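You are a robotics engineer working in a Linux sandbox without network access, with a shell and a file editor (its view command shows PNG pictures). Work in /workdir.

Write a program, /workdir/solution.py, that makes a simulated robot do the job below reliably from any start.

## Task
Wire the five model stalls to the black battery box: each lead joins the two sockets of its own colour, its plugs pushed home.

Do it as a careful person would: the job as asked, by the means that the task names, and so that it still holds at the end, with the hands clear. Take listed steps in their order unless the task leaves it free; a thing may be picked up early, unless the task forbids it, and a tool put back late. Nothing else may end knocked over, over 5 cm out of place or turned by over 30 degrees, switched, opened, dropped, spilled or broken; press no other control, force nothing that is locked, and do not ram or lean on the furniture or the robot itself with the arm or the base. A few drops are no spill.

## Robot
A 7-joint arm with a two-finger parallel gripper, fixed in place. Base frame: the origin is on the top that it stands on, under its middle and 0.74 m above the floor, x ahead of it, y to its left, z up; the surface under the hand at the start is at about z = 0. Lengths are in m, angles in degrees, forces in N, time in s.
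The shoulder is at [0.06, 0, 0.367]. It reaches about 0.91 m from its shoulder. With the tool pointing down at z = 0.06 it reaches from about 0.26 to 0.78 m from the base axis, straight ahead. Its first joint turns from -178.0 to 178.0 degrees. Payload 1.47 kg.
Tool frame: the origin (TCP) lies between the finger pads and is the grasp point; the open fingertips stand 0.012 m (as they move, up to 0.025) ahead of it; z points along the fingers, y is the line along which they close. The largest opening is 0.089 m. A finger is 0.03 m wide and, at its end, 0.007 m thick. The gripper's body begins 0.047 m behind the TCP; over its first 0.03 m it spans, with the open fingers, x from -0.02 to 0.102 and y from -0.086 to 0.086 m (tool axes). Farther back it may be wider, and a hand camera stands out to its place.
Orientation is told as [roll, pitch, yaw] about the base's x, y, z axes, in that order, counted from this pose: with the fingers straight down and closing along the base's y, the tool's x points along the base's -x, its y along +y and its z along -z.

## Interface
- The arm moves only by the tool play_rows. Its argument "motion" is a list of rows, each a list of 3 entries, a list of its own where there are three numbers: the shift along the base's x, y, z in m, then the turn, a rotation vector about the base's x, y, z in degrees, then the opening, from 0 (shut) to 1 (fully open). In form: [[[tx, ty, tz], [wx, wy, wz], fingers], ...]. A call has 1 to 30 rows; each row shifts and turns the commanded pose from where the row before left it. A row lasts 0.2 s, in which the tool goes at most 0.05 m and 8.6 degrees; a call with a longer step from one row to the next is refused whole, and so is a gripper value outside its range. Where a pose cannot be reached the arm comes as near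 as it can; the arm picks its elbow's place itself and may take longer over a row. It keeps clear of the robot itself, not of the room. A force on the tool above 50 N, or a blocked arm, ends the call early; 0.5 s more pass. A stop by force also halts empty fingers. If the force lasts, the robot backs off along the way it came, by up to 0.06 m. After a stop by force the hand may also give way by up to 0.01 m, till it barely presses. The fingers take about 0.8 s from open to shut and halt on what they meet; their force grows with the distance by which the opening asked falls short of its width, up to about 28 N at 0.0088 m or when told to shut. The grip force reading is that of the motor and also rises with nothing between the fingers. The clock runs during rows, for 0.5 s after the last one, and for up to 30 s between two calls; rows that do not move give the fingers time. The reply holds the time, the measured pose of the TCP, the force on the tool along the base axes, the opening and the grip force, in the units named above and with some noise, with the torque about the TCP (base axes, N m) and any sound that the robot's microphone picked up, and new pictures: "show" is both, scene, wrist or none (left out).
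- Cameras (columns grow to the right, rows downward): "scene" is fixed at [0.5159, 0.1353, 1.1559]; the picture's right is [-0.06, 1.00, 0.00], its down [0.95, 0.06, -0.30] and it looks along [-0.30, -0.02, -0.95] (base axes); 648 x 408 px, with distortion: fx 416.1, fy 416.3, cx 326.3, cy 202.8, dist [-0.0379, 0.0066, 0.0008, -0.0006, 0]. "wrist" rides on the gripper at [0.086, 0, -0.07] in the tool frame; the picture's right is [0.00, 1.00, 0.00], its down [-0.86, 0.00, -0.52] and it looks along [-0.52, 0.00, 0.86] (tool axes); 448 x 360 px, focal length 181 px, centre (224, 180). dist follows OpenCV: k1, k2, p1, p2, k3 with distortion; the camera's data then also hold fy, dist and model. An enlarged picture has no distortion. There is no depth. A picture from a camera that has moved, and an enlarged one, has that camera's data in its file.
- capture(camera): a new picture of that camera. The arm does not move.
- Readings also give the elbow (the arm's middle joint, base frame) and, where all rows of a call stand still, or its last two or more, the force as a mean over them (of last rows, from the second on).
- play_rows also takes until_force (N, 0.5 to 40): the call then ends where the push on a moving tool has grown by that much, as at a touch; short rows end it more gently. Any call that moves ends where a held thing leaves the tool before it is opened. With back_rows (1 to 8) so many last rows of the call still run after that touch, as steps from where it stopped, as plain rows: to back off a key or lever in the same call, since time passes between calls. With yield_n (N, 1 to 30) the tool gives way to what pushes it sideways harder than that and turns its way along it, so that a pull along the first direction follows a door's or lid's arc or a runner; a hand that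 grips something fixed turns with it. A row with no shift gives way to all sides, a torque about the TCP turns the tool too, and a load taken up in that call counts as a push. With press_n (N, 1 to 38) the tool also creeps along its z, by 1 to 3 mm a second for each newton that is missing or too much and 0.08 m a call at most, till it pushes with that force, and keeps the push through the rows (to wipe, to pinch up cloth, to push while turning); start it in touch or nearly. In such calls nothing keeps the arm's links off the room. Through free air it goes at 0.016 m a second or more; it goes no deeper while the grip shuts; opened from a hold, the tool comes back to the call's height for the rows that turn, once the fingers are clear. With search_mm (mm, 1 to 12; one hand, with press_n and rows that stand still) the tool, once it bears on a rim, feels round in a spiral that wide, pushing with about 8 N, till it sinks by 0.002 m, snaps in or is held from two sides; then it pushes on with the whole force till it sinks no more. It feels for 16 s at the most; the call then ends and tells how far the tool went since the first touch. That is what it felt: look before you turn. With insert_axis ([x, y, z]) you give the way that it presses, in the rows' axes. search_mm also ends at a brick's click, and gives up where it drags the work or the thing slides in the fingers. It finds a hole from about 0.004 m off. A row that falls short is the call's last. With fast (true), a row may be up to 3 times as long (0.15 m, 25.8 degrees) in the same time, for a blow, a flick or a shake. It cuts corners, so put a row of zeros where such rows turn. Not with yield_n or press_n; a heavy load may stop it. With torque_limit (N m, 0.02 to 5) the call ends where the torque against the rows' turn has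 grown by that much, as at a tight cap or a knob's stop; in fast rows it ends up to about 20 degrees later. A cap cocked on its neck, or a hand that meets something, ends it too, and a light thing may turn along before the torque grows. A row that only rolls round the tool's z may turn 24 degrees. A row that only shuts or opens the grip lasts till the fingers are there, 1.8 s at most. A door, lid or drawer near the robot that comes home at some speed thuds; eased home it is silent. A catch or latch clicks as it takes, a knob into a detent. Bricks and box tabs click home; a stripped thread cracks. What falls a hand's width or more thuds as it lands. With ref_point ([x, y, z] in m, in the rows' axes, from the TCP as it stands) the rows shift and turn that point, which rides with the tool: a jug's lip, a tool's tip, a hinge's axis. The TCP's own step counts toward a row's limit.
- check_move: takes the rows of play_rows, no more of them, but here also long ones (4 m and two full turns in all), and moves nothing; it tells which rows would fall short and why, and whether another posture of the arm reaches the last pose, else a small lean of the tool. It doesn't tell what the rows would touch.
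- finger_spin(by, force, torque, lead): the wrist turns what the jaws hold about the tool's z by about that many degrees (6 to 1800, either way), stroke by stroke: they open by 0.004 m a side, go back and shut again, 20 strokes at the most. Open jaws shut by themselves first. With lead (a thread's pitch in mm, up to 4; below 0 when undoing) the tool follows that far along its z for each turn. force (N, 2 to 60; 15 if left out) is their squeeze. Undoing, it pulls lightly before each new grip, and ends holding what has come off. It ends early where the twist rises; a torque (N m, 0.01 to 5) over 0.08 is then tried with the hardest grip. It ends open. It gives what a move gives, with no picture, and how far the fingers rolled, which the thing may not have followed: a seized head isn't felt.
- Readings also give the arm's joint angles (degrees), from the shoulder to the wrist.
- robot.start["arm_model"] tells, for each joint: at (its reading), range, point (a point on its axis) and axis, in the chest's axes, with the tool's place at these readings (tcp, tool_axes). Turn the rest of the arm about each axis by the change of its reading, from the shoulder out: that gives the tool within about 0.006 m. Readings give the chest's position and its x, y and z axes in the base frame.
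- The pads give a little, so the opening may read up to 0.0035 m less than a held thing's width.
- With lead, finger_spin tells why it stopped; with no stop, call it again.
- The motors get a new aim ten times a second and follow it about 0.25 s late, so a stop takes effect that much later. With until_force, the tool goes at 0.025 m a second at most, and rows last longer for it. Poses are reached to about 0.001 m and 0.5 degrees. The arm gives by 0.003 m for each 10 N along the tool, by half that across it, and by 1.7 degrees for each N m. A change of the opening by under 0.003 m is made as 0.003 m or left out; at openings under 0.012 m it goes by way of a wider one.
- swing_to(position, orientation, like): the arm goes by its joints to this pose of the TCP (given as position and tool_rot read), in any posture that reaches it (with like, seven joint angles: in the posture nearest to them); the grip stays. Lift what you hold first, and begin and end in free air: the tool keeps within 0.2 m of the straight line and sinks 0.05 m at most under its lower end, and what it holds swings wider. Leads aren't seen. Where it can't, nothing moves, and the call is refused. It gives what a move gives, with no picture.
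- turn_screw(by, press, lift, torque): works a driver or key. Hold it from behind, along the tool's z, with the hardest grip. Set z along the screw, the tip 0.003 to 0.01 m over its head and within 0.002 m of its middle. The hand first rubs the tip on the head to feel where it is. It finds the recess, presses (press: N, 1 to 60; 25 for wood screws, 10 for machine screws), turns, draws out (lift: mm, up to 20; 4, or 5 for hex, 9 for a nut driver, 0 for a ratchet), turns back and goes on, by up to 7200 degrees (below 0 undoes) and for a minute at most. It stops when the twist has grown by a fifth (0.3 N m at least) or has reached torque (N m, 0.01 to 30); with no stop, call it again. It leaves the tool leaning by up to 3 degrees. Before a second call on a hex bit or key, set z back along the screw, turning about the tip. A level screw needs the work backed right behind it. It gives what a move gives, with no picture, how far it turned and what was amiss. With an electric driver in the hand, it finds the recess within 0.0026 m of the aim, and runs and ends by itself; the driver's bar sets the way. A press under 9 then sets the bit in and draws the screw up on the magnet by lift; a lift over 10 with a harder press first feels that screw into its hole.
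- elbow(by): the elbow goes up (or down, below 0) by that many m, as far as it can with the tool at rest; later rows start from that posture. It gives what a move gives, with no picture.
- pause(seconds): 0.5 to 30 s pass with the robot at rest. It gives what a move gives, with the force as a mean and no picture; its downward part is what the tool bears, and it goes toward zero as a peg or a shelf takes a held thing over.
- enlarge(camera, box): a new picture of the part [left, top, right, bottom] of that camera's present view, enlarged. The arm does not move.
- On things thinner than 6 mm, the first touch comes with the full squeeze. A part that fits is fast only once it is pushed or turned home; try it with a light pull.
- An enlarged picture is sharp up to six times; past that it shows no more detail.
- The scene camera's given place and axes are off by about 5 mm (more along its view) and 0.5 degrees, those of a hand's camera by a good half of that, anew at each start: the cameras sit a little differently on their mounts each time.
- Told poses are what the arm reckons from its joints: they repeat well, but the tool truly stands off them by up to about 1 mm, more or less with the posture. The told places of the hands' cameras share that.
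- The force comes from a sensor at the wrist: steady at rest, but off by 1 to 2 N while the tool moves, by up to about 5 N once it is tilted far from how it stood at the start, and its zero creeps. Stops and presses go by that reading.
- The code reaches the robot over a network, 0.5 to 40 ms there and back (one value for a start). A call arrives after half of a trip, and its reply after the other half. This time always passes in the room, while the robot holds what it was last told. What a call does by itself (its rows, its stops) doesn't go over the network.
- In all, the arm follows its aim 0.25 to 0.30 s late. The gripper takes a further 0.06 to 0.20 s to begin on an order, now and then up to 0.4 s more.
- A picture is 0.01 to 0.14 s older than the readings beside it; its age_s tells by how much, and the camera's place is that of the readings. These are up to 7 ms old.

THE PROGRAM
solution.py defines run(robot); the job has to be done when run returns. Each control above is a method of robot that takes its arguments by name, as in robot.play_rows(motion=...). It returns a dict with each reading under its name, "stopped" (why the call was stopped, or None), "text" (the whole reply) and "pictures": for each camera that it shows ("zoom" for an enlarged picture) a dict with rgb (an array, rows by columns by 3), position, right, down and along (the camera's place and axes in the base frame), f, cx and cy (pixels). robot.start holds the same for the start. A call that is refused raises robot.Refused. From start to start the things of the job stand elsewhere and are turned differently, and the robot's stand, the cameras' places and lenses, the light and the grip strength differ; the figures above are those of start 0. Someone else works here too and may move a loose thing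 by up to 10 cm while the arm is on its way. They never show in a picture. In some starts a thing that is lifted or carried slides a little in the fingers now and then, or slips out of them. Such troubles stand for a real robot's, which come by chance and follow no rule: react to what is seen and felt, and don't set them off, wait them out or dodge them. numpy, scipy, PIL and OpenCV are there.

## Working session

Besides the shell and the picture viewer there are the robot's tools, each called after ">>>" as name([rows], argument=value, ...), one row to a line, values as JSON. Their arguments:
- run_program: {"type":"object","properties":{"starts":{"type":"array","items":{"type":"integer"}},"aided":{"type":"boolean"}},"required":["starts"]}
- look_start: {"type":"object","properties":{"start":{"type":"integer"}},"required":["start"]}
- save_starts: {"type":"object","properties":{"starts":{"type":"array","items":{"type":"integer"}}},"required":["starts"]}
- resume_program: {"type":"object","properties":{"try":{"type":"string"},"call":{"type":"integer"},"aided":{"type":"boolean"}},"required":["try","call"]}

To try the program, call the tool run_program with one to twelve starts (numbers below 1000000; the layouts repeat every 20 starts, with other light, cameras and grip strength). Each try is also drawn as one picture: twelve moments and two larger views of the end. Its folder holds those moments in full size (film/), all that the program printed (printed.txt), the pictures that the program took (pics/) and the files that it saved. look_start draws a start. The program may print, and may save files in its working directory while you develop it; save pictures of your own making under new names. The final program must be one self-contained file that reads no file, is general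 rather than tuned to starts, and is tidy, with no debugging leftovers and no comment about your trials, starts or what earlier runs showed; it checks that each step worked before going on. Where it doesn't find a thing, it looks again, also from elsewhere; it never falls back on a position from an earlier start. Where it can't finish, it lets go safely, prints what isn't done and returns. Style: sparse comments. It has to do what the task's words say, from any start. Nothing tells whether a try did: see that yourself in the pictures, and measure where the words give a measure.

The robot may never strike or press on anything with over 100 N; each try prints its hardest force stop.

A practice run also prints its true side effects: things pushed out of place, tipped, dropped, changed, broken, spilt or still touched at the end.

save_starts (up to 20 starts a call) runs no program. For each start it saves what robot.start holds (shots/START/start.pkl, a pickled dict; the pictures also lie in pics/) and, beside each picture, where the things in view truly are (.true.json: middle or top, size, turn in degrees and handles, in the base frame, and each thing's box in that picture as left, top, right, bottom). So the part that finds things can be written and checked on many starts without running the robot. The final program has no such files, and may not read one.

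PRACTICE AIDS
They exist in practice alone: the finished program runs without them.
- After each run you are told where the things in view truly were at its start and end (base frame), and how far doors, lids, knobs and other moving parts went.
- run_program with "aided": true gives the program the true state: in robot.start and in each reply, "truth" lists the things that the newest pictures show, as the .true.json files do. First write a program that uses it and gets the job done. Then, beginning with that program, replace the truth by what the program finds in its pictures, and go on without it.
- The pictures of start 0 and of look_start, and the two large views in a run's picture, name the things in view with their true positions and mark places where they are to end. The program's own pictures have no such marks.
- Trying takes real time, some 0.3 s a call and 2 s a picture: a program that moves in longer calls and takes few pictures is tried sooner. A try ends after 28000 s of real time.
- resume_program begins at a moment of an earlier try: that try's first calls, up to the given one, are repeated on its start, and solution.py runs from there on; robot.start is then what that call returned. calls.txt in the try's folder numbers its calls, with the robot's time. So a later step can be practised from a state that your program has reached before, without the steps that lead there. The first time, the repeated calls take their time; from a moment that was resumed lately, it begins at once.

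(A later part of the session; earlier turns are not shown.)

```bash
cd /workdir && cat src/job.py
```

```text
TIME_LIMIT = 2500
TIME_LIMIT = 1400  # DEV
HIGH = 0.25
FLY = 0.56
CORD = 0.33
DEPTH = 0.01
HOVER = 0.065
OPEN_WIDTH = 0.024
NARROW = 0.018
FINGER_END = 0.0248
EAVE = np.array([0.043, 0.0, 0.0663])


def first_item(choice):
    return choice[0]


def full_hold(angle):
    """The deepest hold in which the fingers just clear both the ground and the socket's face."""
    sin, _, cos = along = pin_axis(angle)
    return Hold(0.0245 * UP - (0.0095 - 0.015 * sin) * along - (0.015 * cos - 0.0053) * pin_axis(angle + 90), angle)


def corner_hold(angle):
    """The plug's rear end pinched in the fingers' corner, where a push on the pin can turn it."""
    return Hold(np.array([0.0097, 0.0, 0.0195]) + 0.013 * pin_axis(angle), angle)


def swung(hold, angle):
    """The hold after the plug has turned about its rear end to this angle."""
    return Hold(hold.centre + 0.013 * (pin_axis(angle) - pin_axis(hold.angle)), angle)


def swing_of(plug):
    return np.degrees(np.arccos(-plug.axis[2]))


def hand_pose(hold, plug):
    """Where the hand is when it holds a plug that lies so: place and turn."""
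    turn = tool_axes(bearing(plug.axis), swing_of(plug) - hold.angle)
    return plug.centre - turn @ hold.centre, turn


def over_socket(hold, hole, side, height):
    """The hand's pose when the pin is upright, with its tip that high over the hole."""
    turn = tool_axes(side, -hold.angle)
    return hole + (TIP + height) * UP - turn @ hold.centre, turn


def station(place, side, lean):
    """A stop on a held plug's way: its middle, and the hand's side and lean."""
    return np.r_[place, side, lean]


def windings(first):
    """A way's first station, counted so that the hand turns to the front one way round or the other."""
    return [station(first[:3], first[3] % 360 - wind, first[4]) for wind in (0, 360)]


class Job:
    def __init__(self, robot):
        self.robot = robot
        self.arm = Arm(robot)
        self.mount, self.cast = np.zeros(6), np.ones(3)
        self.wide = View(robot.start["pictures"]["wrist"], self.arm.tcp, self.arm.axes, self.arm.opening, self.mount)
        self.shut_hand, self.open_hand = hand_points(NARROW), hand_points(OPEN_WIDTH)
        self.pose = self.terrain = self.hold = None
        self.sockets, self.seated = {}, set()
        self.loose = {colour: [] for colour in COLOURS}
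        self.tried = {colour: [] for colour in COLOURS}
        self.expected, self.moved, self.views = {}, set(), []
        self.shifts = dict.fromkeys(COLOURS, 0)
        self.doubts = self.slack = 0

    # Moving and looking

    def rise(self):
        arm = self.arm
        for _ in range(3):
            if arm.place[2] > HIGH - 0.005 or arm.line(lifted(arm.place, HIGH)):
                return
            arm.line(arm.place + 0.03 * (UP + unit(arm.place * [1, 1, 0])))
        raise Stuck("the hand cannot be raised")

    def goto(self, place, turn, q):
        """Takes the empty hand up, across by the joints and down again."""
        arm = self.arm
        self.rise()
        top = lifted(place, HIGH)
        q = arm.kin.follow(q[None], top[None], turn[None], 12)[0][0]
        if not arm.swing(top, turn, q):
            middle = arm.kin.forward(0.5 * (arm.q + q)[None])
            arm.swing(lifted(middle[0][0], HIGH + 0.1), middle[1][0], 0.5 * (arm.q + q))
            if not arm.swing(top, turn, q):
                return False
        return top[2] == place[2] or arm.line(place)

    def put_camera(self, spot, sides, lean, offset=0.0):
        """Brings the hand camera `offset` from the spot, toward the easiest of these sides."""
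        sides = np.array(sides, float)
        turns = tool_axes(sides, lean)
        places = spot + offset * heading(sides) - turns @ LENS
        q, cost = self.arm.kin.postures(places, turns)
        cost += 0.25 * np.abs(q - self.arm.q).max(2)
        cost += 20 * np.clip(0.26 - np.linalg.norm((places - 0.25 * turns[:, :, 2])[:, :2] - [0.06, 0], axis=1), 0, 1)
        if self.terrain:
            cost += [np.inf if self.terrain.sink(self.open_hand, p, t)[0] > -0.03 else 0 for p, t in zip(places, turns)]
        for k in np.argsort(cost.min(0))[:4]:
            if np.isfinite(cost[:, k].min()) and self.goto(places[k], turns[k], q[cost[:, k].argmin(), k]):
                return
        raise Stuck("the camera cannot be brought there")

    def view(self, around=None, zoom=1.0):
        arm, wide = self.arm, self.wide
        if around is None:
            picture = self.robot.capture(camera="wrist")["pictures"]["wrist"]
        else:
            size = np.array(wide.rgb.shape[1::-1])
            box = np.round(size / zoom)
            middle = wide.project(wide.tcp + wide.tool @ arm.axes.T @ (around - arm.tcp))
            corner = np.clip(np.round(middle - box / 2), 0, size - box)
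            picture = self.robot.enlarge(camera="wrist", box=[int(x) for x in (*corner, *(corner + box))])
            picture = picture["pictures"]["zoom"]
        return View(picture, arm.tcp, arm.axes, arm.opening, self.mount, self.cast)

    def stereo(self, around, zoom, afresh=False):
        """Two enlarged views of a place, a hand's length apart: aslant, or `afresh` from above and another side."""
        arm = self.arm
        arm.set_width(0.0887)
        out = (around - SHOULDER) * FLAT
        spot = around * FLAT + np.clip(0.33 - np.linalg.norm(out), 0, 0.12) * unit(out)
        if afresh:
            sides = side_and_lean(arm.turn)[0] + np.array([-120, -90, -60, 60, 90, 120])
            self.put_camera(spot + 0.36 * UP, sides, 16.0, 0.02)
        else:
            self.put_camera(spot + 0.34 * UP, np.arange(-165, 180, 30), 0.0, 0.12)
        middle, views = arm.place.copy(), []
        for way in (-1, 1):
            arm.line(middle + way * 0.08 * arm.turn[:, 1])
            views.append(self.view(np.array([*around[:2], 0.02]), zoom))
        self.terrain.carve(views)
        self.redraw()
        self.views = views
        return views

    # The model

    def holes(self):
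        return placed(HOLES, self.pose)

    def redraw(self, but=None):
        self.terrain.build(self.pose, self.seated, [p for plugs in self.loose.values() for p in plugs if p is not but])

    def clear(self, poses, margin=0.001):
        return all(self.terrain.sink(self.shut_hand, *pose)[0] < -margin for pose in poses)

    def survey(self):
        views = []
        for spot, sides, lean in (((0.28, 0.14, 0.43), (120, 135), 31), ((0.4, 0.27, 0.46), (65, 80), 40),
                                  ((0.4, -0.27, 0.46), (-65, -80), 40), ((0.28, -0.1, 0.43), (-120, -135), 31)):
            self.put_camera(np.array(spot), sides, lean)
            views.append(self.view())
        self.pose, score, _ = find_model(views)
        log('model', self.pose, score)  # DEV
        if score < 0.35:
            raise Stuck("the model is not to be seen")
        self.cast = cast_of(views, self.pose)
        for view in views:
            view.set_cast(self.cast)
        self.terrain = Terrain(views, self.pose)
        return views

    def calibrate(self, views):
        """Finds the camera's true mount and the model's exact pose from the sockets."""
        middle = placed(np.array([-0.03, 0, 0.03]), self.pose)
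        for side in (-75, 75):
            self.put_camera(middle + 0.11 * heading(side) + 0.29 * UP, (side - 15, side, side + 15), 0.0)
            views.append(self.view(middle, 1.8))
        sights = sight_holes(views, self.pose, 0.012)
        if len(sights) < 15:
            raise Stuck("too few sockets are seen")

        def residual(x):
            for view in views:
                view.set_mount(x[:6])
            weights = [[1 / max(0.0003, 0.3 * v.depth(middle) / v.f)] for v, _, _ in sights]
            return np.r_[(misses(sights, placed(HOLES, x[6:])) * weights).ravel(), x[:3] / 0.003, x[3:6] / 0.005]

        x = least_squares(residual, np.r_[self.mount, self.pose], loss="soft_l1", x_scale=0.001).x
        log('calibrate', len(sights), x, np.percentile(np.abs(residual(x)), [50, 90, 100]))  # DEV
        self.mount, self.pose = x[:6], x[6:]
        for view in views + [self.wide]:
            view.set_mount(self.mount)
        rings = self.holes()[:, None] + 0.0095 * heading(np.arange(0.0, 360.0, 20.0))
        shares = np.array([plan_view(views, lambda v: v.tints[c], rings).mean(1) for c in COLOURS])
        box, stall = (linear_sum_assignment(-shares[:, k:k + 5])[1] + k for k in (0, 5))
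        self.sockets = {c: (int(b), int(s)) for c, b, s in zip(COLOURS, box, stall)}
        log('sockets', self.sockets)  # DEV

    def track(self, views, reach=0.008):
        """Corrects the model's pose by the empty sockets in the views; gives the ones that were seen."""
        sights = sight_holes(views, self.pose, reach, self.seated)
        if sights:
            def residual(x):
                weights = [[1 / (0.003 * v.depth(self.holes()[k]))] for v, k, _ in sights]
                return np.r_[(misses(sights, placed(HOLES, x)) * weights).ravel(), (x - self.pose) / [0.004, 0.004, 0.02]]

            pose = least_squares(residual, self.pose, loss="cauchy", x_scale=[1, 1, 10]).x
            good = np.linalg.norm(misses(sights, placed(HOLES, pose)), axis=1) < 0.0015
            log('track', [k for _, k, _ in sights], good.sum(), ((pose - self.pose) * 1000).round(1), model_error(pose))  # DEV
            self.pose = pose
            sights = [s for s, ok in zip(sights, good) if ok]
        return sights

    def check_model(self, views):
        """Follows the model, should it have been moved; gives the sockets that were seen."""
        pose, score, stays = find_model(views, self.sockets, self.pose)
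        if score > max(1.15 * stays + 0.02, 0.12):
            log('NOTE moved', round(score, 2), round(stays, 2), model_error(pose))  # DEV
            self.pose = pose
            self.track(views, 0.012)
        sights = self.track(views)
        self.redraw()
        return sights

    def look_at_model(self, around):
        view = self.view(around, 1.6)
        if not self.check_model([view]) and not self.check_model([view, self.view()]):
            log('LOST MODEL')  # DEV

    # Loose plugs

    def usable(self, view, colour):
        """The part of a view in which this colour can only belong to a loose lead."""
        mask = view.clear.copy()
        box, stall = self.sockets[colour]
        y = HOLES[stall, 1]
        parts = [HOLES[box] + 0.0135 * heading(np.arange(0.0, 360.0, 30.0)),
                 HOLES[stall] + corners((-0.018, 0.018), (-0.018, 0.018), (-0.012, 0.001)),
                 corners((0.043, 0.06), (y - 0.028, y + 0.028), (0.016, 0.04)),
                 corners((0.042,), (y - 0.031, y + 0.031), (0.064, 0.072)).tolist()
                 + corners((0.102,), (y - 0.031, y + 0.031), (0.075, 0.084)).tolist()]
        parts += [HOLES[k] + corners((-0.009, 0.009), (-0.009, 0.009), (0, 0.036)) for k in (box, stall)
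                  if k in self.seated]
        if colour == "white":
            parts.append(corners((0.044, 0.06), (-0.155, 0.155), (0.016, 0.04)))
        plate = corners((-0.05, 0.135), (-0.14, 0.215), (0.06, 0.1))
        for part in [placed(np.array(part), self.pose) for part in parts] + [plate]:
            pixels = np.clip(view.project(part), -5000, 5000)
            cv2.fillConvexPoly(mask, cv2.convexHull(np.int32(np.round(pixels))), 0.0)
        return mask

    def plugs_in(self, views, colour, around):
        """Notes where the views show a lead's loose plugs."""
        plugs = find_plugs(views, colour, [self.usable(v, colour) for v in views], around, 0.24)
        plugs = [p for p in plugs if p.match > 0.55 + 6 * self.terrain.at(self.terrain.clutter, p.centre)
                 and np.linalg.norm(self.holes() + 0.018 * UP - p.centre, axis=1).min() > 0.014]
        log('plugs', colour, [(p.centre.round(3), round(bearing(p.axis)), round(np.degrees(p.axis[2])), round(p.match, 2), plug_error(colour, p)) for p in plugs])  # DEV
        if plugs:
            self.loose[colour] = [self.settled(p) for p in plugs[:len(self.empty(colour))]]
            self.expected[colour] = np.mean([p.centre for p in self.loose[colour]], 0)
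        return bool(plugs)

    def settled(self, plug, height=0.005, slope=0.5):
        """The plug laid flat on the ground, if it was seen so within that height and slope."""
        ground = self.terrain.at(self.terrain.ground, plug.centre + np.outer([-0.013, 0, 0.013], plug.axis))
        if np.ptp(ground) == 0 and -1.4 < (plug.centre[2] - ground[0] - 0.006) / height < 0.6 and abs(plug.axis[2]) < slope:
            return Plug(np.array([*plug.centre[:2], ground[0] + 0.006]), heading(bearing(plug.axis)), plug.match)
        return plug

    def empty(self, colour):
        return [k for k in self.sockets[colour] if k not in self.seated]

    def anchor(self, colour):
        """Where the cord leaves the plug that is home already, if one is."""
        for k in self.sockets[colour]:
            if k in self.seated:
                return self.holes()[k] + 0.04 * UP
        return None

    def find(self, colour, afresh):
        """Looks for the loose plugs of a lead where they should be, then farther afield."""
        aims = [self.expected[colour]] * 2 if colour in self.expected else []
        aims += list(placed(np.array([[0, y, 0] for y in (0, 0.25, -0.25)] + [[0.17, y, 0] for y in (0.17, -0.17)]
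                                     + [[0, 0.42, 0], [0, -0.42, 0]]), self.pose))
        for n, aim in enumerate(aims):
            try:
                views = self.stereo(aim, 2.0 if n == 0 else 1.6, afresh or n > 0)
            except Stuck:
                continue
            if np.linalg.norm(aim[:2] - self.pose[:2]) < 0.2:
                self.check_model(views)
            if self.plugs_in(views, colour, aim):
                return self.loose[colour]
        raise Stuck(f"no loose {colour} plug is to be seen")

    # Planning

    def grasps(self, plug, hold, hand):
        """The clear and reachable postures in which to take a plug so, with their costs."""
        place, turn = hand_pose(hold, plug)
        hard, soft = self.terrain.sink(hand, place, turn)
        log('grasp', round(hold.angle), np.round(side_and_lean(turn)), round(hard, 4), round(soft, 3))  # DEV
        if hard > 0.003:
            return []
        up = np.linspace(place, lifted(place, HIGH), 4)[:, None]
        q, cost = self.arm.kin.postures(place[None], turn[None])
        best_by_wind = {q[k, 0, 6] > 0: q[k, 0] for k in np.argsort(-cost[:, 0]) if np.isfinite(cost[k, 0])}
        found = []
        for posture in best_by_wind.values():
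            strain = self.arm.kin.track(posture, up, np.tile(turn, (4, 1, 1, 1)))[1][0]
            if np.isfinite(strain):
                found.append((0.5 * strain + min(soft, 2) + 400 * max(hard, 0), posture))
        return found

    def ranked(self, q, hold, ways):
        """Of some ways (cost, stations), the clear and reachable ones, best first: cost and the hand's poses."""
< truncated lines 320-580 >
...   self.hold = far
        elif near_score > 0.385:
            self.hold = near
        log_hold(self, colour, prior, near, near_score, far, far_score)  # DEV
        self.slack *= self.hold is prior
        self.doubts = self.doubts + 1 if self.slack and near_score < 0.2 else 0
        if self.doubts > 1:
            raise Stuck(f"the {colour} plug is not to be made out in the fingers")
        return view

    def follow(self, colour, ways, gently):
        """Runs along the best way that is in the arm's reach; `gently` stops where the cord pulls."""
        arm = self.arm
        for _, poses in ways[:6]:
            if arm.in_reach(poses):
                done = arm.feel_along(poses) if gently else arm.play(poses)
                if not self.holding():
                    raise Stuck(f"the {colour} plug slipped out of the fingers")
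                if not done:
                    raise Stuck(f"the arm was held back on its way with the {colour} plug")
                return
        raise Stuck(f"the arm finds no way with the {colour} plug")

    def bring(self, colour, ways):
        """Takes the held plug from where it is to the best of some stations, by way of their height."""
        start = self.here()
        ways = [(cost, [start, station(lifted(start[:3], end[2]), *start[3:]), end]) for cost, end in ways]
        self.follow(colour, self.ranked(self.arm.q, self.hold, ways), True)

    def tip_down(self, colour, goal):
        """Turns the plug in the fingers till it points nearly along them, by pushing its pin against a roof's edge."""
        arm, out = self.arm, heading(self.front())
        self.look_at_model(self.eave())
        leans = [max(lean, 15.0 - self.hold.angle) for lean in (-40.0, -30.0, -20.0, -10.0)]
        firsts = [(self.tipping(lean, goal)[0], lean) for lean in leans if self.clear(self.tipping(lean, goal))]
        self.bring(colour, [(lean / 5, station(place + turn @ self.hold.centre, self.front(), lean))
                            for (place, turn), lean in firsts])
        self.measure(colour)
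        self.track([self.view(self.eave(), 1.6)])
        poses = self.tipping(side_and_lean(arm.turn)[1], goal)
        if not arm.feel_along(poses[1:3]):
            raise Stuck(f"the {colour} plug met something before the roof")
        arm.line(poses[3][0], step=0.003, until_force=3)
        done = arm.play(poses[4:], step=0.003, until_force=14)
        log('PIVOT', arm.state['ft_force'], not done, ((arm.place - arm.tcp) * 1000).round(1))  # DEV
        if done:
            # The arm gives under the push, and lags by that much.
            arm.line(arm.place + np.clip((arm.place - arm.tcp) @ out, 0, 0.006) * out, step=0.002, until_force=5)
        x, _, z = (self.eave() - arm.tcp) @ arm.axes - self.hold.centre + 0.013 * pin_axis(self.hold.angle)
        self.hold = swung(self.hold, min(self.hold.angle, np.degrees(np.arctan2(x, z)) - 1))
        back = arm.tcp + 0.012 * tool_axes(self.front(), self.hold.angle + side_and_lean(arm.turn)[1] - 120)[:, 2]
        arm.play([(back, arm.turn), (back + 0.035 * UP, arm.turn)], step=0.008)
        self.measure(colour, 8.0)

    def approach(self, colour, socket):
        """To over a socket, the camera turned the way the cord runs."""
        box, stall = self.sockets[colour]
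        best = 60 * np.sign(HOLES[stall, 1] - HOLES[box, 1] + 1e-6) if socket == stall else -30 * np.sign(HOLES[box, 1])
        end = self.holes()[socket] + (TIP + HOVER) * UP
        self.bring(colour, [(cost, station(end, side, -self.hold.angle))
                            for cost, side in self.clear_sides(self.hold, socket, best)])

    def aim(self, socket, height):
        return over_socket(self.hold, self.holes()[socket], side_and_lean(self.arm.turn)[0], height)

    def line_up(self, colour, socket):
        """Brings the pin upright and high over the socket, in a hold that leaves room to push it home."""
        arm, pivots = self.arm, 0
        for _ in range(8):
            if self.hold.angle > 40 or not self.clear_sides(self.hold, socket, 0.0):
                if pivots == 3:
                    break
                self.tip_down(colour, 17.0 if socket >= 5 else 26.0)
                pivots += 1
                continue
            hover = self.aim(socket, HOVER)
            if np.linalg.norm(hover[0] - arm.place) > 0.08 or pivots or not self.clear([self.aim(socket, -DEPTH)], 0):
                self.approach(colour, socket)
            elif np.linalg.norm(hover[0] - arm.place) > 0.008 and not arm.feel_along([hover]):
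                break
            arm.fingers(0.0)
            pivots = 0
            self.look_at_model(self.holes()[socket])
            self.measure(colour)
            near = np.linalg.norm(self.aim(socket, HOVER)[0] - arm.place) < 0.008
            if near and not self.doubts and self.hold.angle < 42 and self.clear([self.aim(socket, -DEPTH)], 0):
                return
        raise Stuck(f"the {colour} plug cannot be brought upright over its socket")

    def come_down(self, socket):
        """Lowers the pin to just over the hole. Circling on the way sheds the cords that hang there."""
        touch, turn = self.aim(socket, 0.0)
        way = [touch + HOVER * UP, touch + 0.03 * UP]
        if len(self.seated) > 1:
            turns = np.arange(0.0, 2300.0, 60.0)
            axis = touch + np.maximum(0.005, HOVER - turns / 32000)[:, None] * UP
            way[1:] = [next((p for p in middle + np.outer([0.016, 0.011, 0.006], heading(a))
                             if self.clear([(p + 0.003 * heading(a), turn)], 0.002) and self.pin_clear(p, turn)), middle)
                       for middle, a in zip(axis, turns)]
        poses = [(place, turn) for place in way + [touch + 0.005 * UP]]
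        if not self.arm.play(poses, step=0.02) and not self.arm.feel_along(poses[-1:]):
            raise Stuck("the hand was stopped over the socket")

    def pin_clear(self, place, turn):
        tip = place + turn @ (self.hold.centre + TIP * pin_axis(self.hold.angle))
        return self.terrain.at(self.terrain.hard, tip + 0.011 * heading(np.arange(0.0, 360.0, 30.0))).max() < tip[2]

    def sweep(self, socket, toward):
        """Pushes a cord off a socket with the pin."""
        arm, way = self.arm, heading(toward)
        touch, turn = self.aim(socket, 0.0)
        reach = 0.0
        while reach < 0.027 and self.clear([(touch + (reach + 0.006) * way, turn)]) and self.pin_clear(
                touch + (reach + 0.003) * way + 0.002 * UP, turn):
            reach += 0.003
        start = touch - 0.0065 * way
        arm.line(start + 0.006 * UP, turn)
        arm.line(start - 0.003 * UP, step=0.001, until_force=2.5)
        low = np.clip(arm.tcp[2] - touch[2] + 0.0008, -0.001, 0.0018) * UP
        log('NOTE sweep', round(toward), round(reach * 1000), ((arm.tcp[2] - touch[2]) * 1000).round(1))  # DEV
        arm.line(start + low)
        arm.line(touch + reach * way + low, step=0.004, until_force=4)
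        arm.play([(touch + low + 0.0005 * UP, turn), (touch + 0.005 * UP, turn)], step=0.006)

    def plug_in(self, colour, socket):
        """From anywhere over the model; true if the plug is home, else the hand is up again with it."""
        arm = self.arm
        self.line_up(colour, socket)
        self.come_down(socket)
        swept = None
        for n in range(4):
            view = self.measure(colour)
            self.track([view], 0.004)
            toward = cord_by(view, self.holes()[socket], self.terrain)
            if toward is None or n == 3:
                break
            swept = toward + 180 if n == 2 and abs(wrap(toward - swept)) < 60 else toward
            self.sweep(socket, swept)
        touch, turn = self.aim(socket, 0.0)
        if not self.clear([(touch - DEPTH * UP, turn)], -0.002):
            arm.line(touch + HOVER * UP, step=0.01)
            return False
        room = sum(0.001 for n in range(1, 5) if self.clear([(touch - (DEPTH + 0.001 * n) * UP, turn)], 0))
        arm.line(touch + 0.005 * UP, turn)
        home = Push(arm, touch).home(room)
        log('DEPTH', home, seat_truth(self, colour, socket))  # DEV
        if not home:
            arm.rebase()
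            arm.line(arm.place + 0.025 * UP, step=0.003)
            arm.line(touch + HOVER * UP, step=0.01)
            self.measure(colour, 12.0)
            if self.slack:
                raise Stuck(f"the {colour} plug has shifted in the fingers")
        return home

    def withdraw(self):
        """Opens, and draws the hand back along its fingers and up, minding the cords."""
        arm = self.arm
        arm.fingers(0.02)
        self.hold = None
        back = arm.place - 0.07 * arm.turn[:, 2]
        if not arm.feel_along([(back, arm.turn)]):
            log('HOOKED', arm.state['ft_force'])  # DEV
        self.view(arm.tcp + 0.1 * arm.turn[:, 2], 3.5)  # DEV
        if not arm.feel_along([(lifted(back, HIGH), arm.turn)]):
            log('HOOKED', arm.state['ft_force'])  # DEV
            self.robot.enlarge(camera='scene', box=[130, 120, 500, 340])  # DEV

    def put_down(self, colour, ways):
        self.follow(colour, ways, True)
        self.arm.line(self.arm.place - 0.04 * UP, step=0.004, until_force=2.5)
        self.expected[colour] = self.here()[:3] * FLAT
        self.withdraw()

    def let_go(self, colour):
        """Leaves a plug that did not get home beside the model, and takes the hand away."""
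        arm = self.arm
        if self.holding():
            start, leans = self.here(), [min(lean, 90 - self.hold.angle) for lean in (40, 20, 0)]
            ways = self.berthings(self.berths(colour, start[:3]), start, leans)
            try:
                self.put_down(colour, self.ranked(arm.q, self.hold, ways))
            except Stuck as trouble:
                log('STUCK2', trouble)  # DEV
                print(trouble)
                self.set_down()
                self.expected[colour] = arm.tcp * FLAT
        if arm.place[2] < HIGH - 0.005 or arm.grip < 0.2:
            self.withdraw()

    def set_down(self):
        """Lowers the held plug where it is, as far as there is room."""
        arm, drop = self.arm, 0.0
        while self.clear([(arm.place - (drop + 0.005) * UP, arm.turn)], 0.003):
            drop += 0.005
        arm.line(arm.place - drop * UP, step=0.004, until_force=2.5)

    def step(self, colour, afresh):
        """Takes one loose plug of a lead to its socket: the first to the box, the second to the stall."""
        socket, plugs = min(self.empty(colour)), self.find(colour, afresh)
        choice = self.plan(colour, plugs, 22 + 10 * self.shifts[colour])
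        if FORCE_SHIFT(self, colour): choice = None  # DEV
        if not choice:
            self.shifts[colour] += 1
            shift = self.plan_shift(colour, plugs)
            if shift:
                return self.shift(colour, *shift)
            choice = self.plan(colour, plugs, 80)
        if not choice:
            raise Stuck(f"the {colour} plug lies out of the fingers' reach")
        self.pick(colour, *choice)
        start = self.here()
        untouched = colour not in self.moved
        self.moved.add(colour)
        self.follow(colour, self.carries(colour, self.hold, start, self.arm.q), not untouched)
        self.expected[colour] = placed(np.array([0.03, 0.27 * self.trail_side(colour, start[:3]), 0]), self.pose)
        if not any(self.plug_in(colour, socket) for _ in range(3)):
            raise Stuck(f"the {colour} plug did not go home")
        self.seated.add(socket)
        self.hold = None
        self.redraw()

    def order(self):
        """Nearest leads first, so that none is dragged over another; those that cross the model come last."""
        across = {c: unplaced(self.expected[c], self.pose)[1] if c in self.expected else 1.0 for c in COLOURS}
        return sorted(COLOURS, key=lambda c: (across[c] * HOLES[self.sockets[c][0], 1] < 0, abs(across[c])))

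    def find_leads(self):
        for board in sorted(self.terrain.boards, key=lambda b: -b[:, 1].mean()):
            middle = np.array([*board.mean(0), 0.0])
            for afresh in (False, True):
                views = self.stereo(middle, 1.6, afresh)
                for colour in COLOURS:
                    if len(self.loose[colour]) < 2:
                        self.plugs_in(views, colour, middle)
                here = [c for c in self.expected if np.linalg.norm(self.expected[c] - middle) < 0.2]
                if len(here) >= round(cv2.contourArea(np.float32(board)) / 0.025):
                    break

    def wire(self, colour):
        failed = False
        for _ in range(6):
            if not self.empty(colour) or self.arm.state["time"] > TIME_LIMIT:
                return
            log('=====', colour, self.empty(colour), self.arm.state['time'])  # DEV
            try:
                self.step(colour, failed)
                failed = False
            except Stuck as trouble:
                failed = True
                print(trouble)
                log('STUCK', trouble)  # DEV
                self.robot.enlarge(camera='scene', box=[130, 120, 500, 340])  # DEV
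            self.let_go(colour)

    def inspect(self):
        """Looks at the model from two places, and takes a socket for empty where no plug stands in it."""
        views = self.stereo(placed(np.array([-0.03, 0, 0]), self.pose), 1.8, afresh=True)
        self.check_model(views)
        bare = {k for _, k, _ in sight_holes(views, self.pose, 0.004)}
        for colour, sockets in self.sockets.items():
            for k in self.seated.intersection(sockets):
                body = self.holes()[k] + np.outer(np.linspace(0.012, 0.026, 8), UP)
                shares = [v.sample(v.tints[colour], body).mean() for v in views if v.sample(v.clear, body).min() > 0.5]
                log('inspect', colour, k, np.round(shares, 2))  # DEV
                if k in bare and max(shares, default=1) < 0.15:
                    log('NOTE gone', colour, k)  # DEV
                    self.seated.discard(k)
        self.redraw()

    def work(self):
        self.calibrate(self.survey())
        self.find_leads()
        for _ in range(3):
            for colour in self.order():
                self.wire(colour)
            self.inspect()
            final_log(self)  # DEV
            if len(self.seated) == len(HOLES) or self.arm.state["time"] > TIME_LIMIT:
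                return


def run(robot):
    robot = Spy(robot)  # DEV
    job = Job(robot)
    try:
        job.work()
    except (Stuck, robot.Refused) as trouble:
        print(trouble)
        if job.holding():
            job.set_down()
        job.withdraw()
    except Exception:  # DEV
        import traceback; log('CRASH', traceback.format_exc()); print('CRASH')  # DEV
    missing = [c for c in COLOURS if c not in job.sockets or job.empty(c)]
    print("Not wired: " + ", ".join(missing) if missing else "All five leads are wired.")
```

```bash
cd /workdir && sed -n 318,585p src/job.py
```

```text
    def ranked(self, q, hold, ways):
        """Of some ways (cost, stations), the clear and reachable ones, best first: cost and the hand's poses."""
        if not ways:
            return []
        stations = np.array([way[1] for way in ways]).transpose(1, 0, 2)
        steps = np.concatenate([np.linspace(a, b, 5)[1:] for a, b in zip(stations, stations[1:])])
        turns = tool_axes(steps[..., 3], steps[..., 4])
        places = steps[..., :3] - turns @ hold.centre
        cost = np.array([way[0] for way in ways]) + 0.5 * self.arm.kin.track(q, places, turns)[1]
        found = [(cost[k], list(zip(places[:, k], turns[:, k]))) for k in np.argsort(cost) if np.isfinite(cost[k])]
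        found = [way for way in found[:12]
                 if all(self.terrain.sink(self.shut_hand[::3], *pose)[0] < -0.002 for pose in way[1][3:])]
        log('ways', len(ways), [(round(c, 1), np.round(side_and_lean(p[-1][1]))) for c, p in found[:2]], 'best', cost.min().round(1))  # DEV
        return found

    def front(self):
        return np.degrees(self.pose[2])

    def trail_side(self, colour, centre):
        """On which side of the model a lead is laid out: that of its socket in the box, else its own."""
        return np.sign(HOLES[self.sockets[colour][0], 1]) or np.sign(unplaced(centre, self.pose)[1])

    def clear_sides(self, hold, socket, best):
        """The sides from which the hand can push a plug home, with their costs."""
        found = []
        for side in best + np.arange(-120.0, 121.0, 10.0):
            pose = over_socket(hold, self.holes()[socket], self.front() + side, -DEPTH)
            hard, soft = self.terrain.sink(self.shut_hand, *pose)
            if hard < -0.001 and (socket < 5 or abs(side) > 45):
                found.append((min(soft, 2) + ((side - best) / 30) ** 2, self.front() + side))
        return sorted(found)[:8]

    def eave(self):
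        """The front edge of a roof: that of the empty stall nearest to the model's middle."""
        across = min((HOLES[k, 1] for k in range(5, 10) if k not in self.seated), key=abs)
        return placed(EAVE + [0, across, 0], self.pose)

    def tipping(self, lean, goal):
        """The hand's poses that bring the pin down before a roof's edge, under it, and swing the grip round it."""
        out, grip, poses = heading(self.front()), self.hold.centre - 0.013 * pin_axis(self.hold.angle), []
        first = [self.hold.angle + lean + 12, lean, 0.0285]
        for swing, lean, radius in np.linspace(first, [-3, -3 - goal, 0.0315], 7):
            turn = tool_axes(self.front(), lean)
            poses.append((self.eave() - radius * tool_axes(self.front(), swing)[:, 2] - turn @ grip, turn))
        return [(poses[0][0] - 0.012 * out + z * UP, poses[0][1]) for z in (0.045, 0.02, 0)] + poses

    def layings(self, colour, hold, start):
        """Ways that lift a loose lead till it hangs free, lay it out beside the model and bring the plug in."""
        box = self.sockets[colour][0]
        out = self.trail_side(colour, start[:3])
        if hold.angle > 56:
            ends = [(0, station(lifted(self.eave(), 0.2), self.front(), 0))]
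        else:
            ends = [(cost, station(self.holes()[box] + 0.15 * UP, side, -hold.angle))
                    for cost, side in self.clear_sides(hold, box, -30 * out)[:3]]
        ways = []
        for first in windings(start):
            top = station([max(first[0], 0.3), np.clip(first[1], -0.38, 0.38), FLY], np.clip(first[3], -100, 100), 0)
            for n, (ahead, lean) in enumerate(((0.09, -30), (0.09, -10), (0.05, 0))):
                land = placed(np.array([ahead, 0.275 * out, 0]), self.pose)
                flight = [station(land + z * UP, self.front() - 45 * out, lean) for z in (FLY, 0.38)]
                flight.append(station(placed(np.array([-0.06, 0.1 * out, 0.3]), self.pose), self.front() - 20 * out, -30))
                ways += [(cost + n + (first[3] / 300) ** 2, [first, first + station(0.05 * UP, 0, 0), top, *flight, end])
                         for cost, end in ends]
        return ways

    def fetchings(self, colour, start):
        """Ways that bring a lead's second plug over its stall, from behind so that the cord clears the roofs."""
        anchor, local = self.anchor(colour), unplaced(start[:3], self.pose)
        behind = placed(np.array([max(local[0], 0.13), local[1], 0.2]), self.pose) - anchor
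        behind = anchor + behind * min(1, CORD / np.linalg.norm(behind))
        return [((first[3] / 150) ** 2, [first, first + station(0.05 * UP, 0, 0), station(behind, first[3] / 2, 0),
                                         station(lifted(self.eave(), 0.2), self.front(), 0)])
                for first in windings(start)]

    def carries(self, colour, hold, start, q):
        loose = self.anchor(colour) is None
        return self.ranked(q, hold, self.layings(colour, hold, start) if loose else self.fetchings(colour, start))

    def tried_at(self, colour, place, reach):
        return [angle for centre, angle in self.tried[colour] if np.linalg.norm((centre - place) * FLAT) < reach]

    def plan(self, colour, plugs, most):
        """The cheapest way to take one of a lead's loose plugs, if one costs less than `most`: plug, hold, posture."""
        choices = []
        for n, plug in enumerate(sorted(plugs, key=lambda p: abs(unplaced(p.centre, self.pose)[1]))):
            if self.anchor(colour) is None:
                choices += [(0.3 * n + abs(angle - 30) / 5, plug, full_hold(angle)) for angle in (30.0, 27.0, 36.0)]
            choices += [(6 + 0.3 * n + lean / 12, plug, corner_hold(swing_of(plug) + lean)) for lean in (0, 10, 20)]
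        choices = [(extra + sum(8 + 4 * (abs(hold.angle - a) < 7) for a in self.tried_at(colour, plug.centre, 0.012)),
                    plug, hold) for extra, plug, hold in choices]
        best = None
        for extra, plug, hold in sorted(choices, key=first_item):
            if extra + 1 < most:
                self.redraw(but=plug)
                start = station(plug.centre, bearing(plug.axis), swing_of(plug) - hold.angle)
                for cost, q in self.grasps(plug, hold, self.open_hand):
                    for more, _ in self.carries(colour, hold, start, q)[:1] if extra + cost < most else []:
                        if extra + cost + more < most:
                            best, most = (plug, hold, q), extra + cost + more
        if best:
            self.redraw(but=best[0])
            self.tried[colour].append((best[0].centre, best[1].angle))
            log('PLAN', best[0].centre.round(3), round(best[1].angle), np.degrees(best[2]).round(), round(most, 1))  # DEV
        return best

    def littered(self, points):
        """The share of these places on the ground where the last look did not show bare wood."""
        return 1 - np.max([view.sample(wood, points) for view, wood in zip(self.views, self.terrain.bare)], 0).mean()

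    def berths(self, colour, centre):
        """Ways for a plug to lie beside the model, pointing away from the box and easy to take: costs and plugs."""
        terrain, socket, found = self.terrain, self.holes()[self.sockets[colour][0]], []
        others = [p.centre for plugs in self.loose.values() for p in plugs]
        others += [place for c, place in self.expected.items() if len(self.empty(c)) > (c == colour)]
        across = np.outer([-1, 1], np.arange(0.215, 0.32, 0.025)).ravel()
        for spot in placed(corners(np.arange(-0.03, 0.13, 0.03), across, [0]), self.pose):
            spot[2], axis = terrain.at(terrain.ground, spot), unit((spot - socket) * FLAT)
            area = spot + grid((-0.034, -0.028), (0.03, 0.029), 0.002, 0.0) @ plug_frame(axis)
            if np.ptp(terrain.at(terrain.hard, area)) == 0 and np.linalg.norm(spot - socket) < CORD:
                crowd = sum(ramp(np.linalg.norm((other - spot) * FLAT), 0.09, 0.03) for other in others)
                cost = 4 * crowd + 5 * np.sqrt(self.littered(area)) + 8 * np.linalg.norm(spot - centre)
                found.append((cost + 4 * len(self.tried_at(colour, spot, 0.03)), Plug(spot + 0.006 * UP, axis, 1.0)))
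        found = [(cost + min(map(first_item, self.grasps(plug, corner_hold(90.0), self.open_hand)), default=20), plug)
                 for cost, plug in sorted(found, key=first_item)[:16]]
        return sorted(found, key=first_item)[:10]

    def berthings(self, berths, start, leans, flip=0.0, hang=0.0):
        """Ways to just over a berth, for a plug that may hang on that much cord; `flip` turns the hand round."""
        ways, high = [], 0.17 + 0.6 * hang
        for cost, plug in berths:
            swing, over = wrap(bearing(plug.axis) + flip - start[3]), plug.centre + 0.6 * hang * plug.axis
            places = lifted(over, high), over + (0.035 + hang) * UP, plug.centre + 0.025 * UP
            ways += [(cost + n + (swing / 90) ** 2, [start, station(lifted(start[:3], high), *start[3:])]
                      + [station(place, start[3] + swing, lean) for place in places]) for n, lean in enumerate(leans)]
        return ways

    def pinches(self, colour, plug):
        """Ways to pinch a plug or its cord from above: cost, a stand-in for the plug, the hold, its turn and length."""
        cord, found = trace_cord(self.views, colour, plug, self.terrain), []
        spots = [(cord[n], bearing(cord[n - 1] - cord[n + 1]), 0.016 + 0.01 * n) for n in range(3, len(cord) - 1)]
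        spots.append((plug.centre, bearing(plug.axis), 0.0))
        strip = grid((-0.015, 0.007), (0.016, 0.017), 0.001, 0.0)
        for (spot, toward, length), skew, lean, flip in product(spots, (0, -30, 30), (0, -25, 25), (0, 180)):
            corner = np.array([-0.015 * np.sign(lean), 0, FINGER_END])
            hold = Hold(corner + 0.006 * pin_axis(180.0 - lean) + length * pin_axis(90.0 - lean + flip), 90.0 - lean)
            stand_in = Plug(spot - 0.009 * UP + length * heading(toward + skew), heading(toward + skew + flip), 1.0)
            rise = max(0, self.terrain.sink(self.shut_hand, *hand_pose(hold, stand_in))[0])
            if rise < 0.018:
                feet = spot + (rise - 0.015) * UP + np.vstack([strip, -strip]) @ plug_frame(stand_in.axis)
                cost = 15 * abs(length - 0.04) + (abs(skew) + abs(lean)) / 12 + 20 * self.littered(feet)
                cost += 4 * len(self.tried_at(colour, spot, 0.025)) + 4 * ramp(rise, 0.014, 0.018)
                found.append((cost, stand_in._replace(centre=stand_in.centre + rise * UP), hold, flip, length))
        return sorted(found, key=first_item)

    def plan_shift(self, colour, plugs):
        """The cheapest way to take a plug to a berth, if there is one: hold, the hand's pose and posture, the ways."""
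        best, most = None, 60.0
        for plug in plugs:
            self.redraw(but=plug)
            berths = self.berths(colour, plug.centre)
            for extra, stand_in, hold, flip, length in self.pinches(colour, plug) if berths else []:
                if extra + berths[0][0] > most - 1:
                    break
                start = station(stand_in.centre, bearing(stand_in.axis), 90 - hold.angle)
                for cost, q in self.grasps(stand_in, hold, self.shut_hand):
                    ways = self.ranked(q, hold, self.berthings(berths, start, start[4:], flip, length))
                    if ways and extra + cost + ways[0][0] < most:
                        best, most = (hold, *hand_pose(hold, stand_in), q, ways), extra + cost + ways[0][0]
        log('NOTE shift', best and (best[0], best[1].round(3), best[4][0][1][-1][0].round(3)), round(most, 1))  # DEV
        return best

    # Handling

    def here(self):
        arm = self.arm
        return station(arm.place + arm.turn @ self.hold.centre, *side_and_lean(arm.turn))

    def sight(self, colour, plug, hold, q):
        """Brings the open hand over a plug and measures its pose from two close views."""
        arm = self.arm
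        place, turn = hand_pose(hold, plug)
        for height in (0.06, 0.09, 0.12, 0.16):
            back = (0.06 + height) * turn[:, 2] * [-0.6, -0.6, 0] * (hold.angle < 56)
            spots = [place + height * UP + back + way * 0.04 * turn[:, 1] for way in (-1, 1)]
            if all(self.terrain.sink(self.open_hand, spot, turn)[0] < -0.015 for spot in spots):
                break
        arm.set_width(OPEN_WIDTH)
        if not self.goto(place + height * UP, turn, q):
            raise Stuck(f"the hand cannot be brought over the {colour} plug")
        patches = []
        for spot in spots:
            if arm.line(spot):
                view = self.view(plug.centre, 2.5)
                patches.append(Patch(view, view.tints[colour], self.usable(view, colour), plug.centre))
        if not arm.line(place + height * UP) or not patches:
            raise Stuck(f"the hand was stopped over the {colour} plug")
        seen = fit_plug(patches, plug.centre, plug.axis, blurs=(0.006, 0.003, 0.0012))
        log('SIGHT', ((seen.centre - plug.centre) * 1000).round(1), round(wrap(bearing(seen.axis) - bearing(plug.axis))), 'slope', round(90 - swing_of(seen)), round(seen.match, 2), plug_error(colour, seen))  # DEV
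        if seen.match < 0.4:
            raise Stuck(f"the {colour} plug is no longer where it was seen")
        return self.settled(seen, 0.0025, 0.12 if seen.axis[2] > 0 else 0.08)

    def land(self, place, turn):
        """Lowers the open fingers to a pose, or to just over the ground where they feel it."""
        arm = self.arm
        if not arm.play([(place + z * UP, turn) for z in (0.045, 0.018)], step=0.02):
            raise Stuck("the hand was stopped on its way down")
        touched = not arm.line(place - 0.003 * UP, step=0.003, until_force=3)
        arm.line(arm.place + 0.0008 * UP if touched else place)
        log('touch', touched, ((arm.tcp - place) * 1000).round(1))  # DEV

    def shift(self, colour, hold, place, turn, q, ways):
        """Pinches a lead and carries its plug to a better place."""
        arm = self.arm
        self.tried[colour].append((place, 0.0))
        arm.set_width(NARROW)
        if not self.goto(place + 0.06 * UP, turn, q):
            raise Stuck(f"the hand cannot be brought over the {colour} lead")
        self.land(place, turn)
        self.view(arm.tcp + 0.02 * arm.turn[:, 2], 2.0)  # DEV
        arm.fingers(0.0)
        self.hold = hold
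        if not self.holding():
            raise Stuck(f"the fingers missed the {colour} lead")
        self.loose[colour] = []
        self.moved.add(colour)
        self.put_down(colour, ways)

    def pick(self, colour, plug, hold, q):
        arm = self.arm
        seen = self.sight(colour, plug, hold, q)
        if hold.angle > 56:
            hold = corner_hold(hold.angle + swing_of(seen) - swing_of(plug))
        place, turn = hand_pose(hold, seen)
        hard = self.terrain.sink(self.open_hand, place, turn)[0]
        low = place + np.clip(hard, 0, 0.002) * UP
        if hard > 0.005:
            self.loose[colour] = [seen]
            raise Stuck(f"there is no room round the {colour} plug")
        self.land(low, turn)
        if not HELD < arm.fingers(0.01 if hold.angle > 56 else 0.0) < 0.019:
            raise Stuck(f"the fingers missed the {colour} plug")
        self.hold = hold._replace(centre=hold.centre - (arm.tcp[2] - place[2]) * turn[2])
        self.loose[colour], self.doubts, self.slack = [], 0, 0
        self.redraw()
        self.measure(colour, 1.6)

    def holding(self):
        return self.hold is not None and self.arm.opening > max(0.0012, self.arm.grip * 0.0887 + 0.0005)

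    def measure(self, colour, swing=4.0):
        """Sees how the plug sits in the fingers, where it may have swung about that far; gives the view."""
        arm, prior = self.arm, self.hold
        if arm.opening < HELD:
            raise Stuck(f"the {colour} plug slipped out of the fingers")
        view = self.view(arm.tcp + arm.axes @ (prior.centre + 0.003 * pin_axis(prior.angle)), 3.3)
        self.slack = max(self.slack, swing)
        near, near_score = fit_hold(view, prior, 0.003, self.slack)
        starts = [prior] + [swung(prior, a) for a in range(0, 121, 30) if near_score < 0.36]
        far, far_score = max((fit_hold(view, hold, 0.01, 25.0) for hold in starts), key=lambda fit: fit[1])
        if far_score > max(0.44, near_score + 0.05):
            self.hold = far
        elif near_score > 0.385:
            self.hold = near
        log_hold(self, colour, prior, near, near_score, far, far_score)  # DEV
        self.slack *= self.hold is prior
        self.doubts = self.doubts + 1 if self.slack and near_score < 0.2 else 0
```

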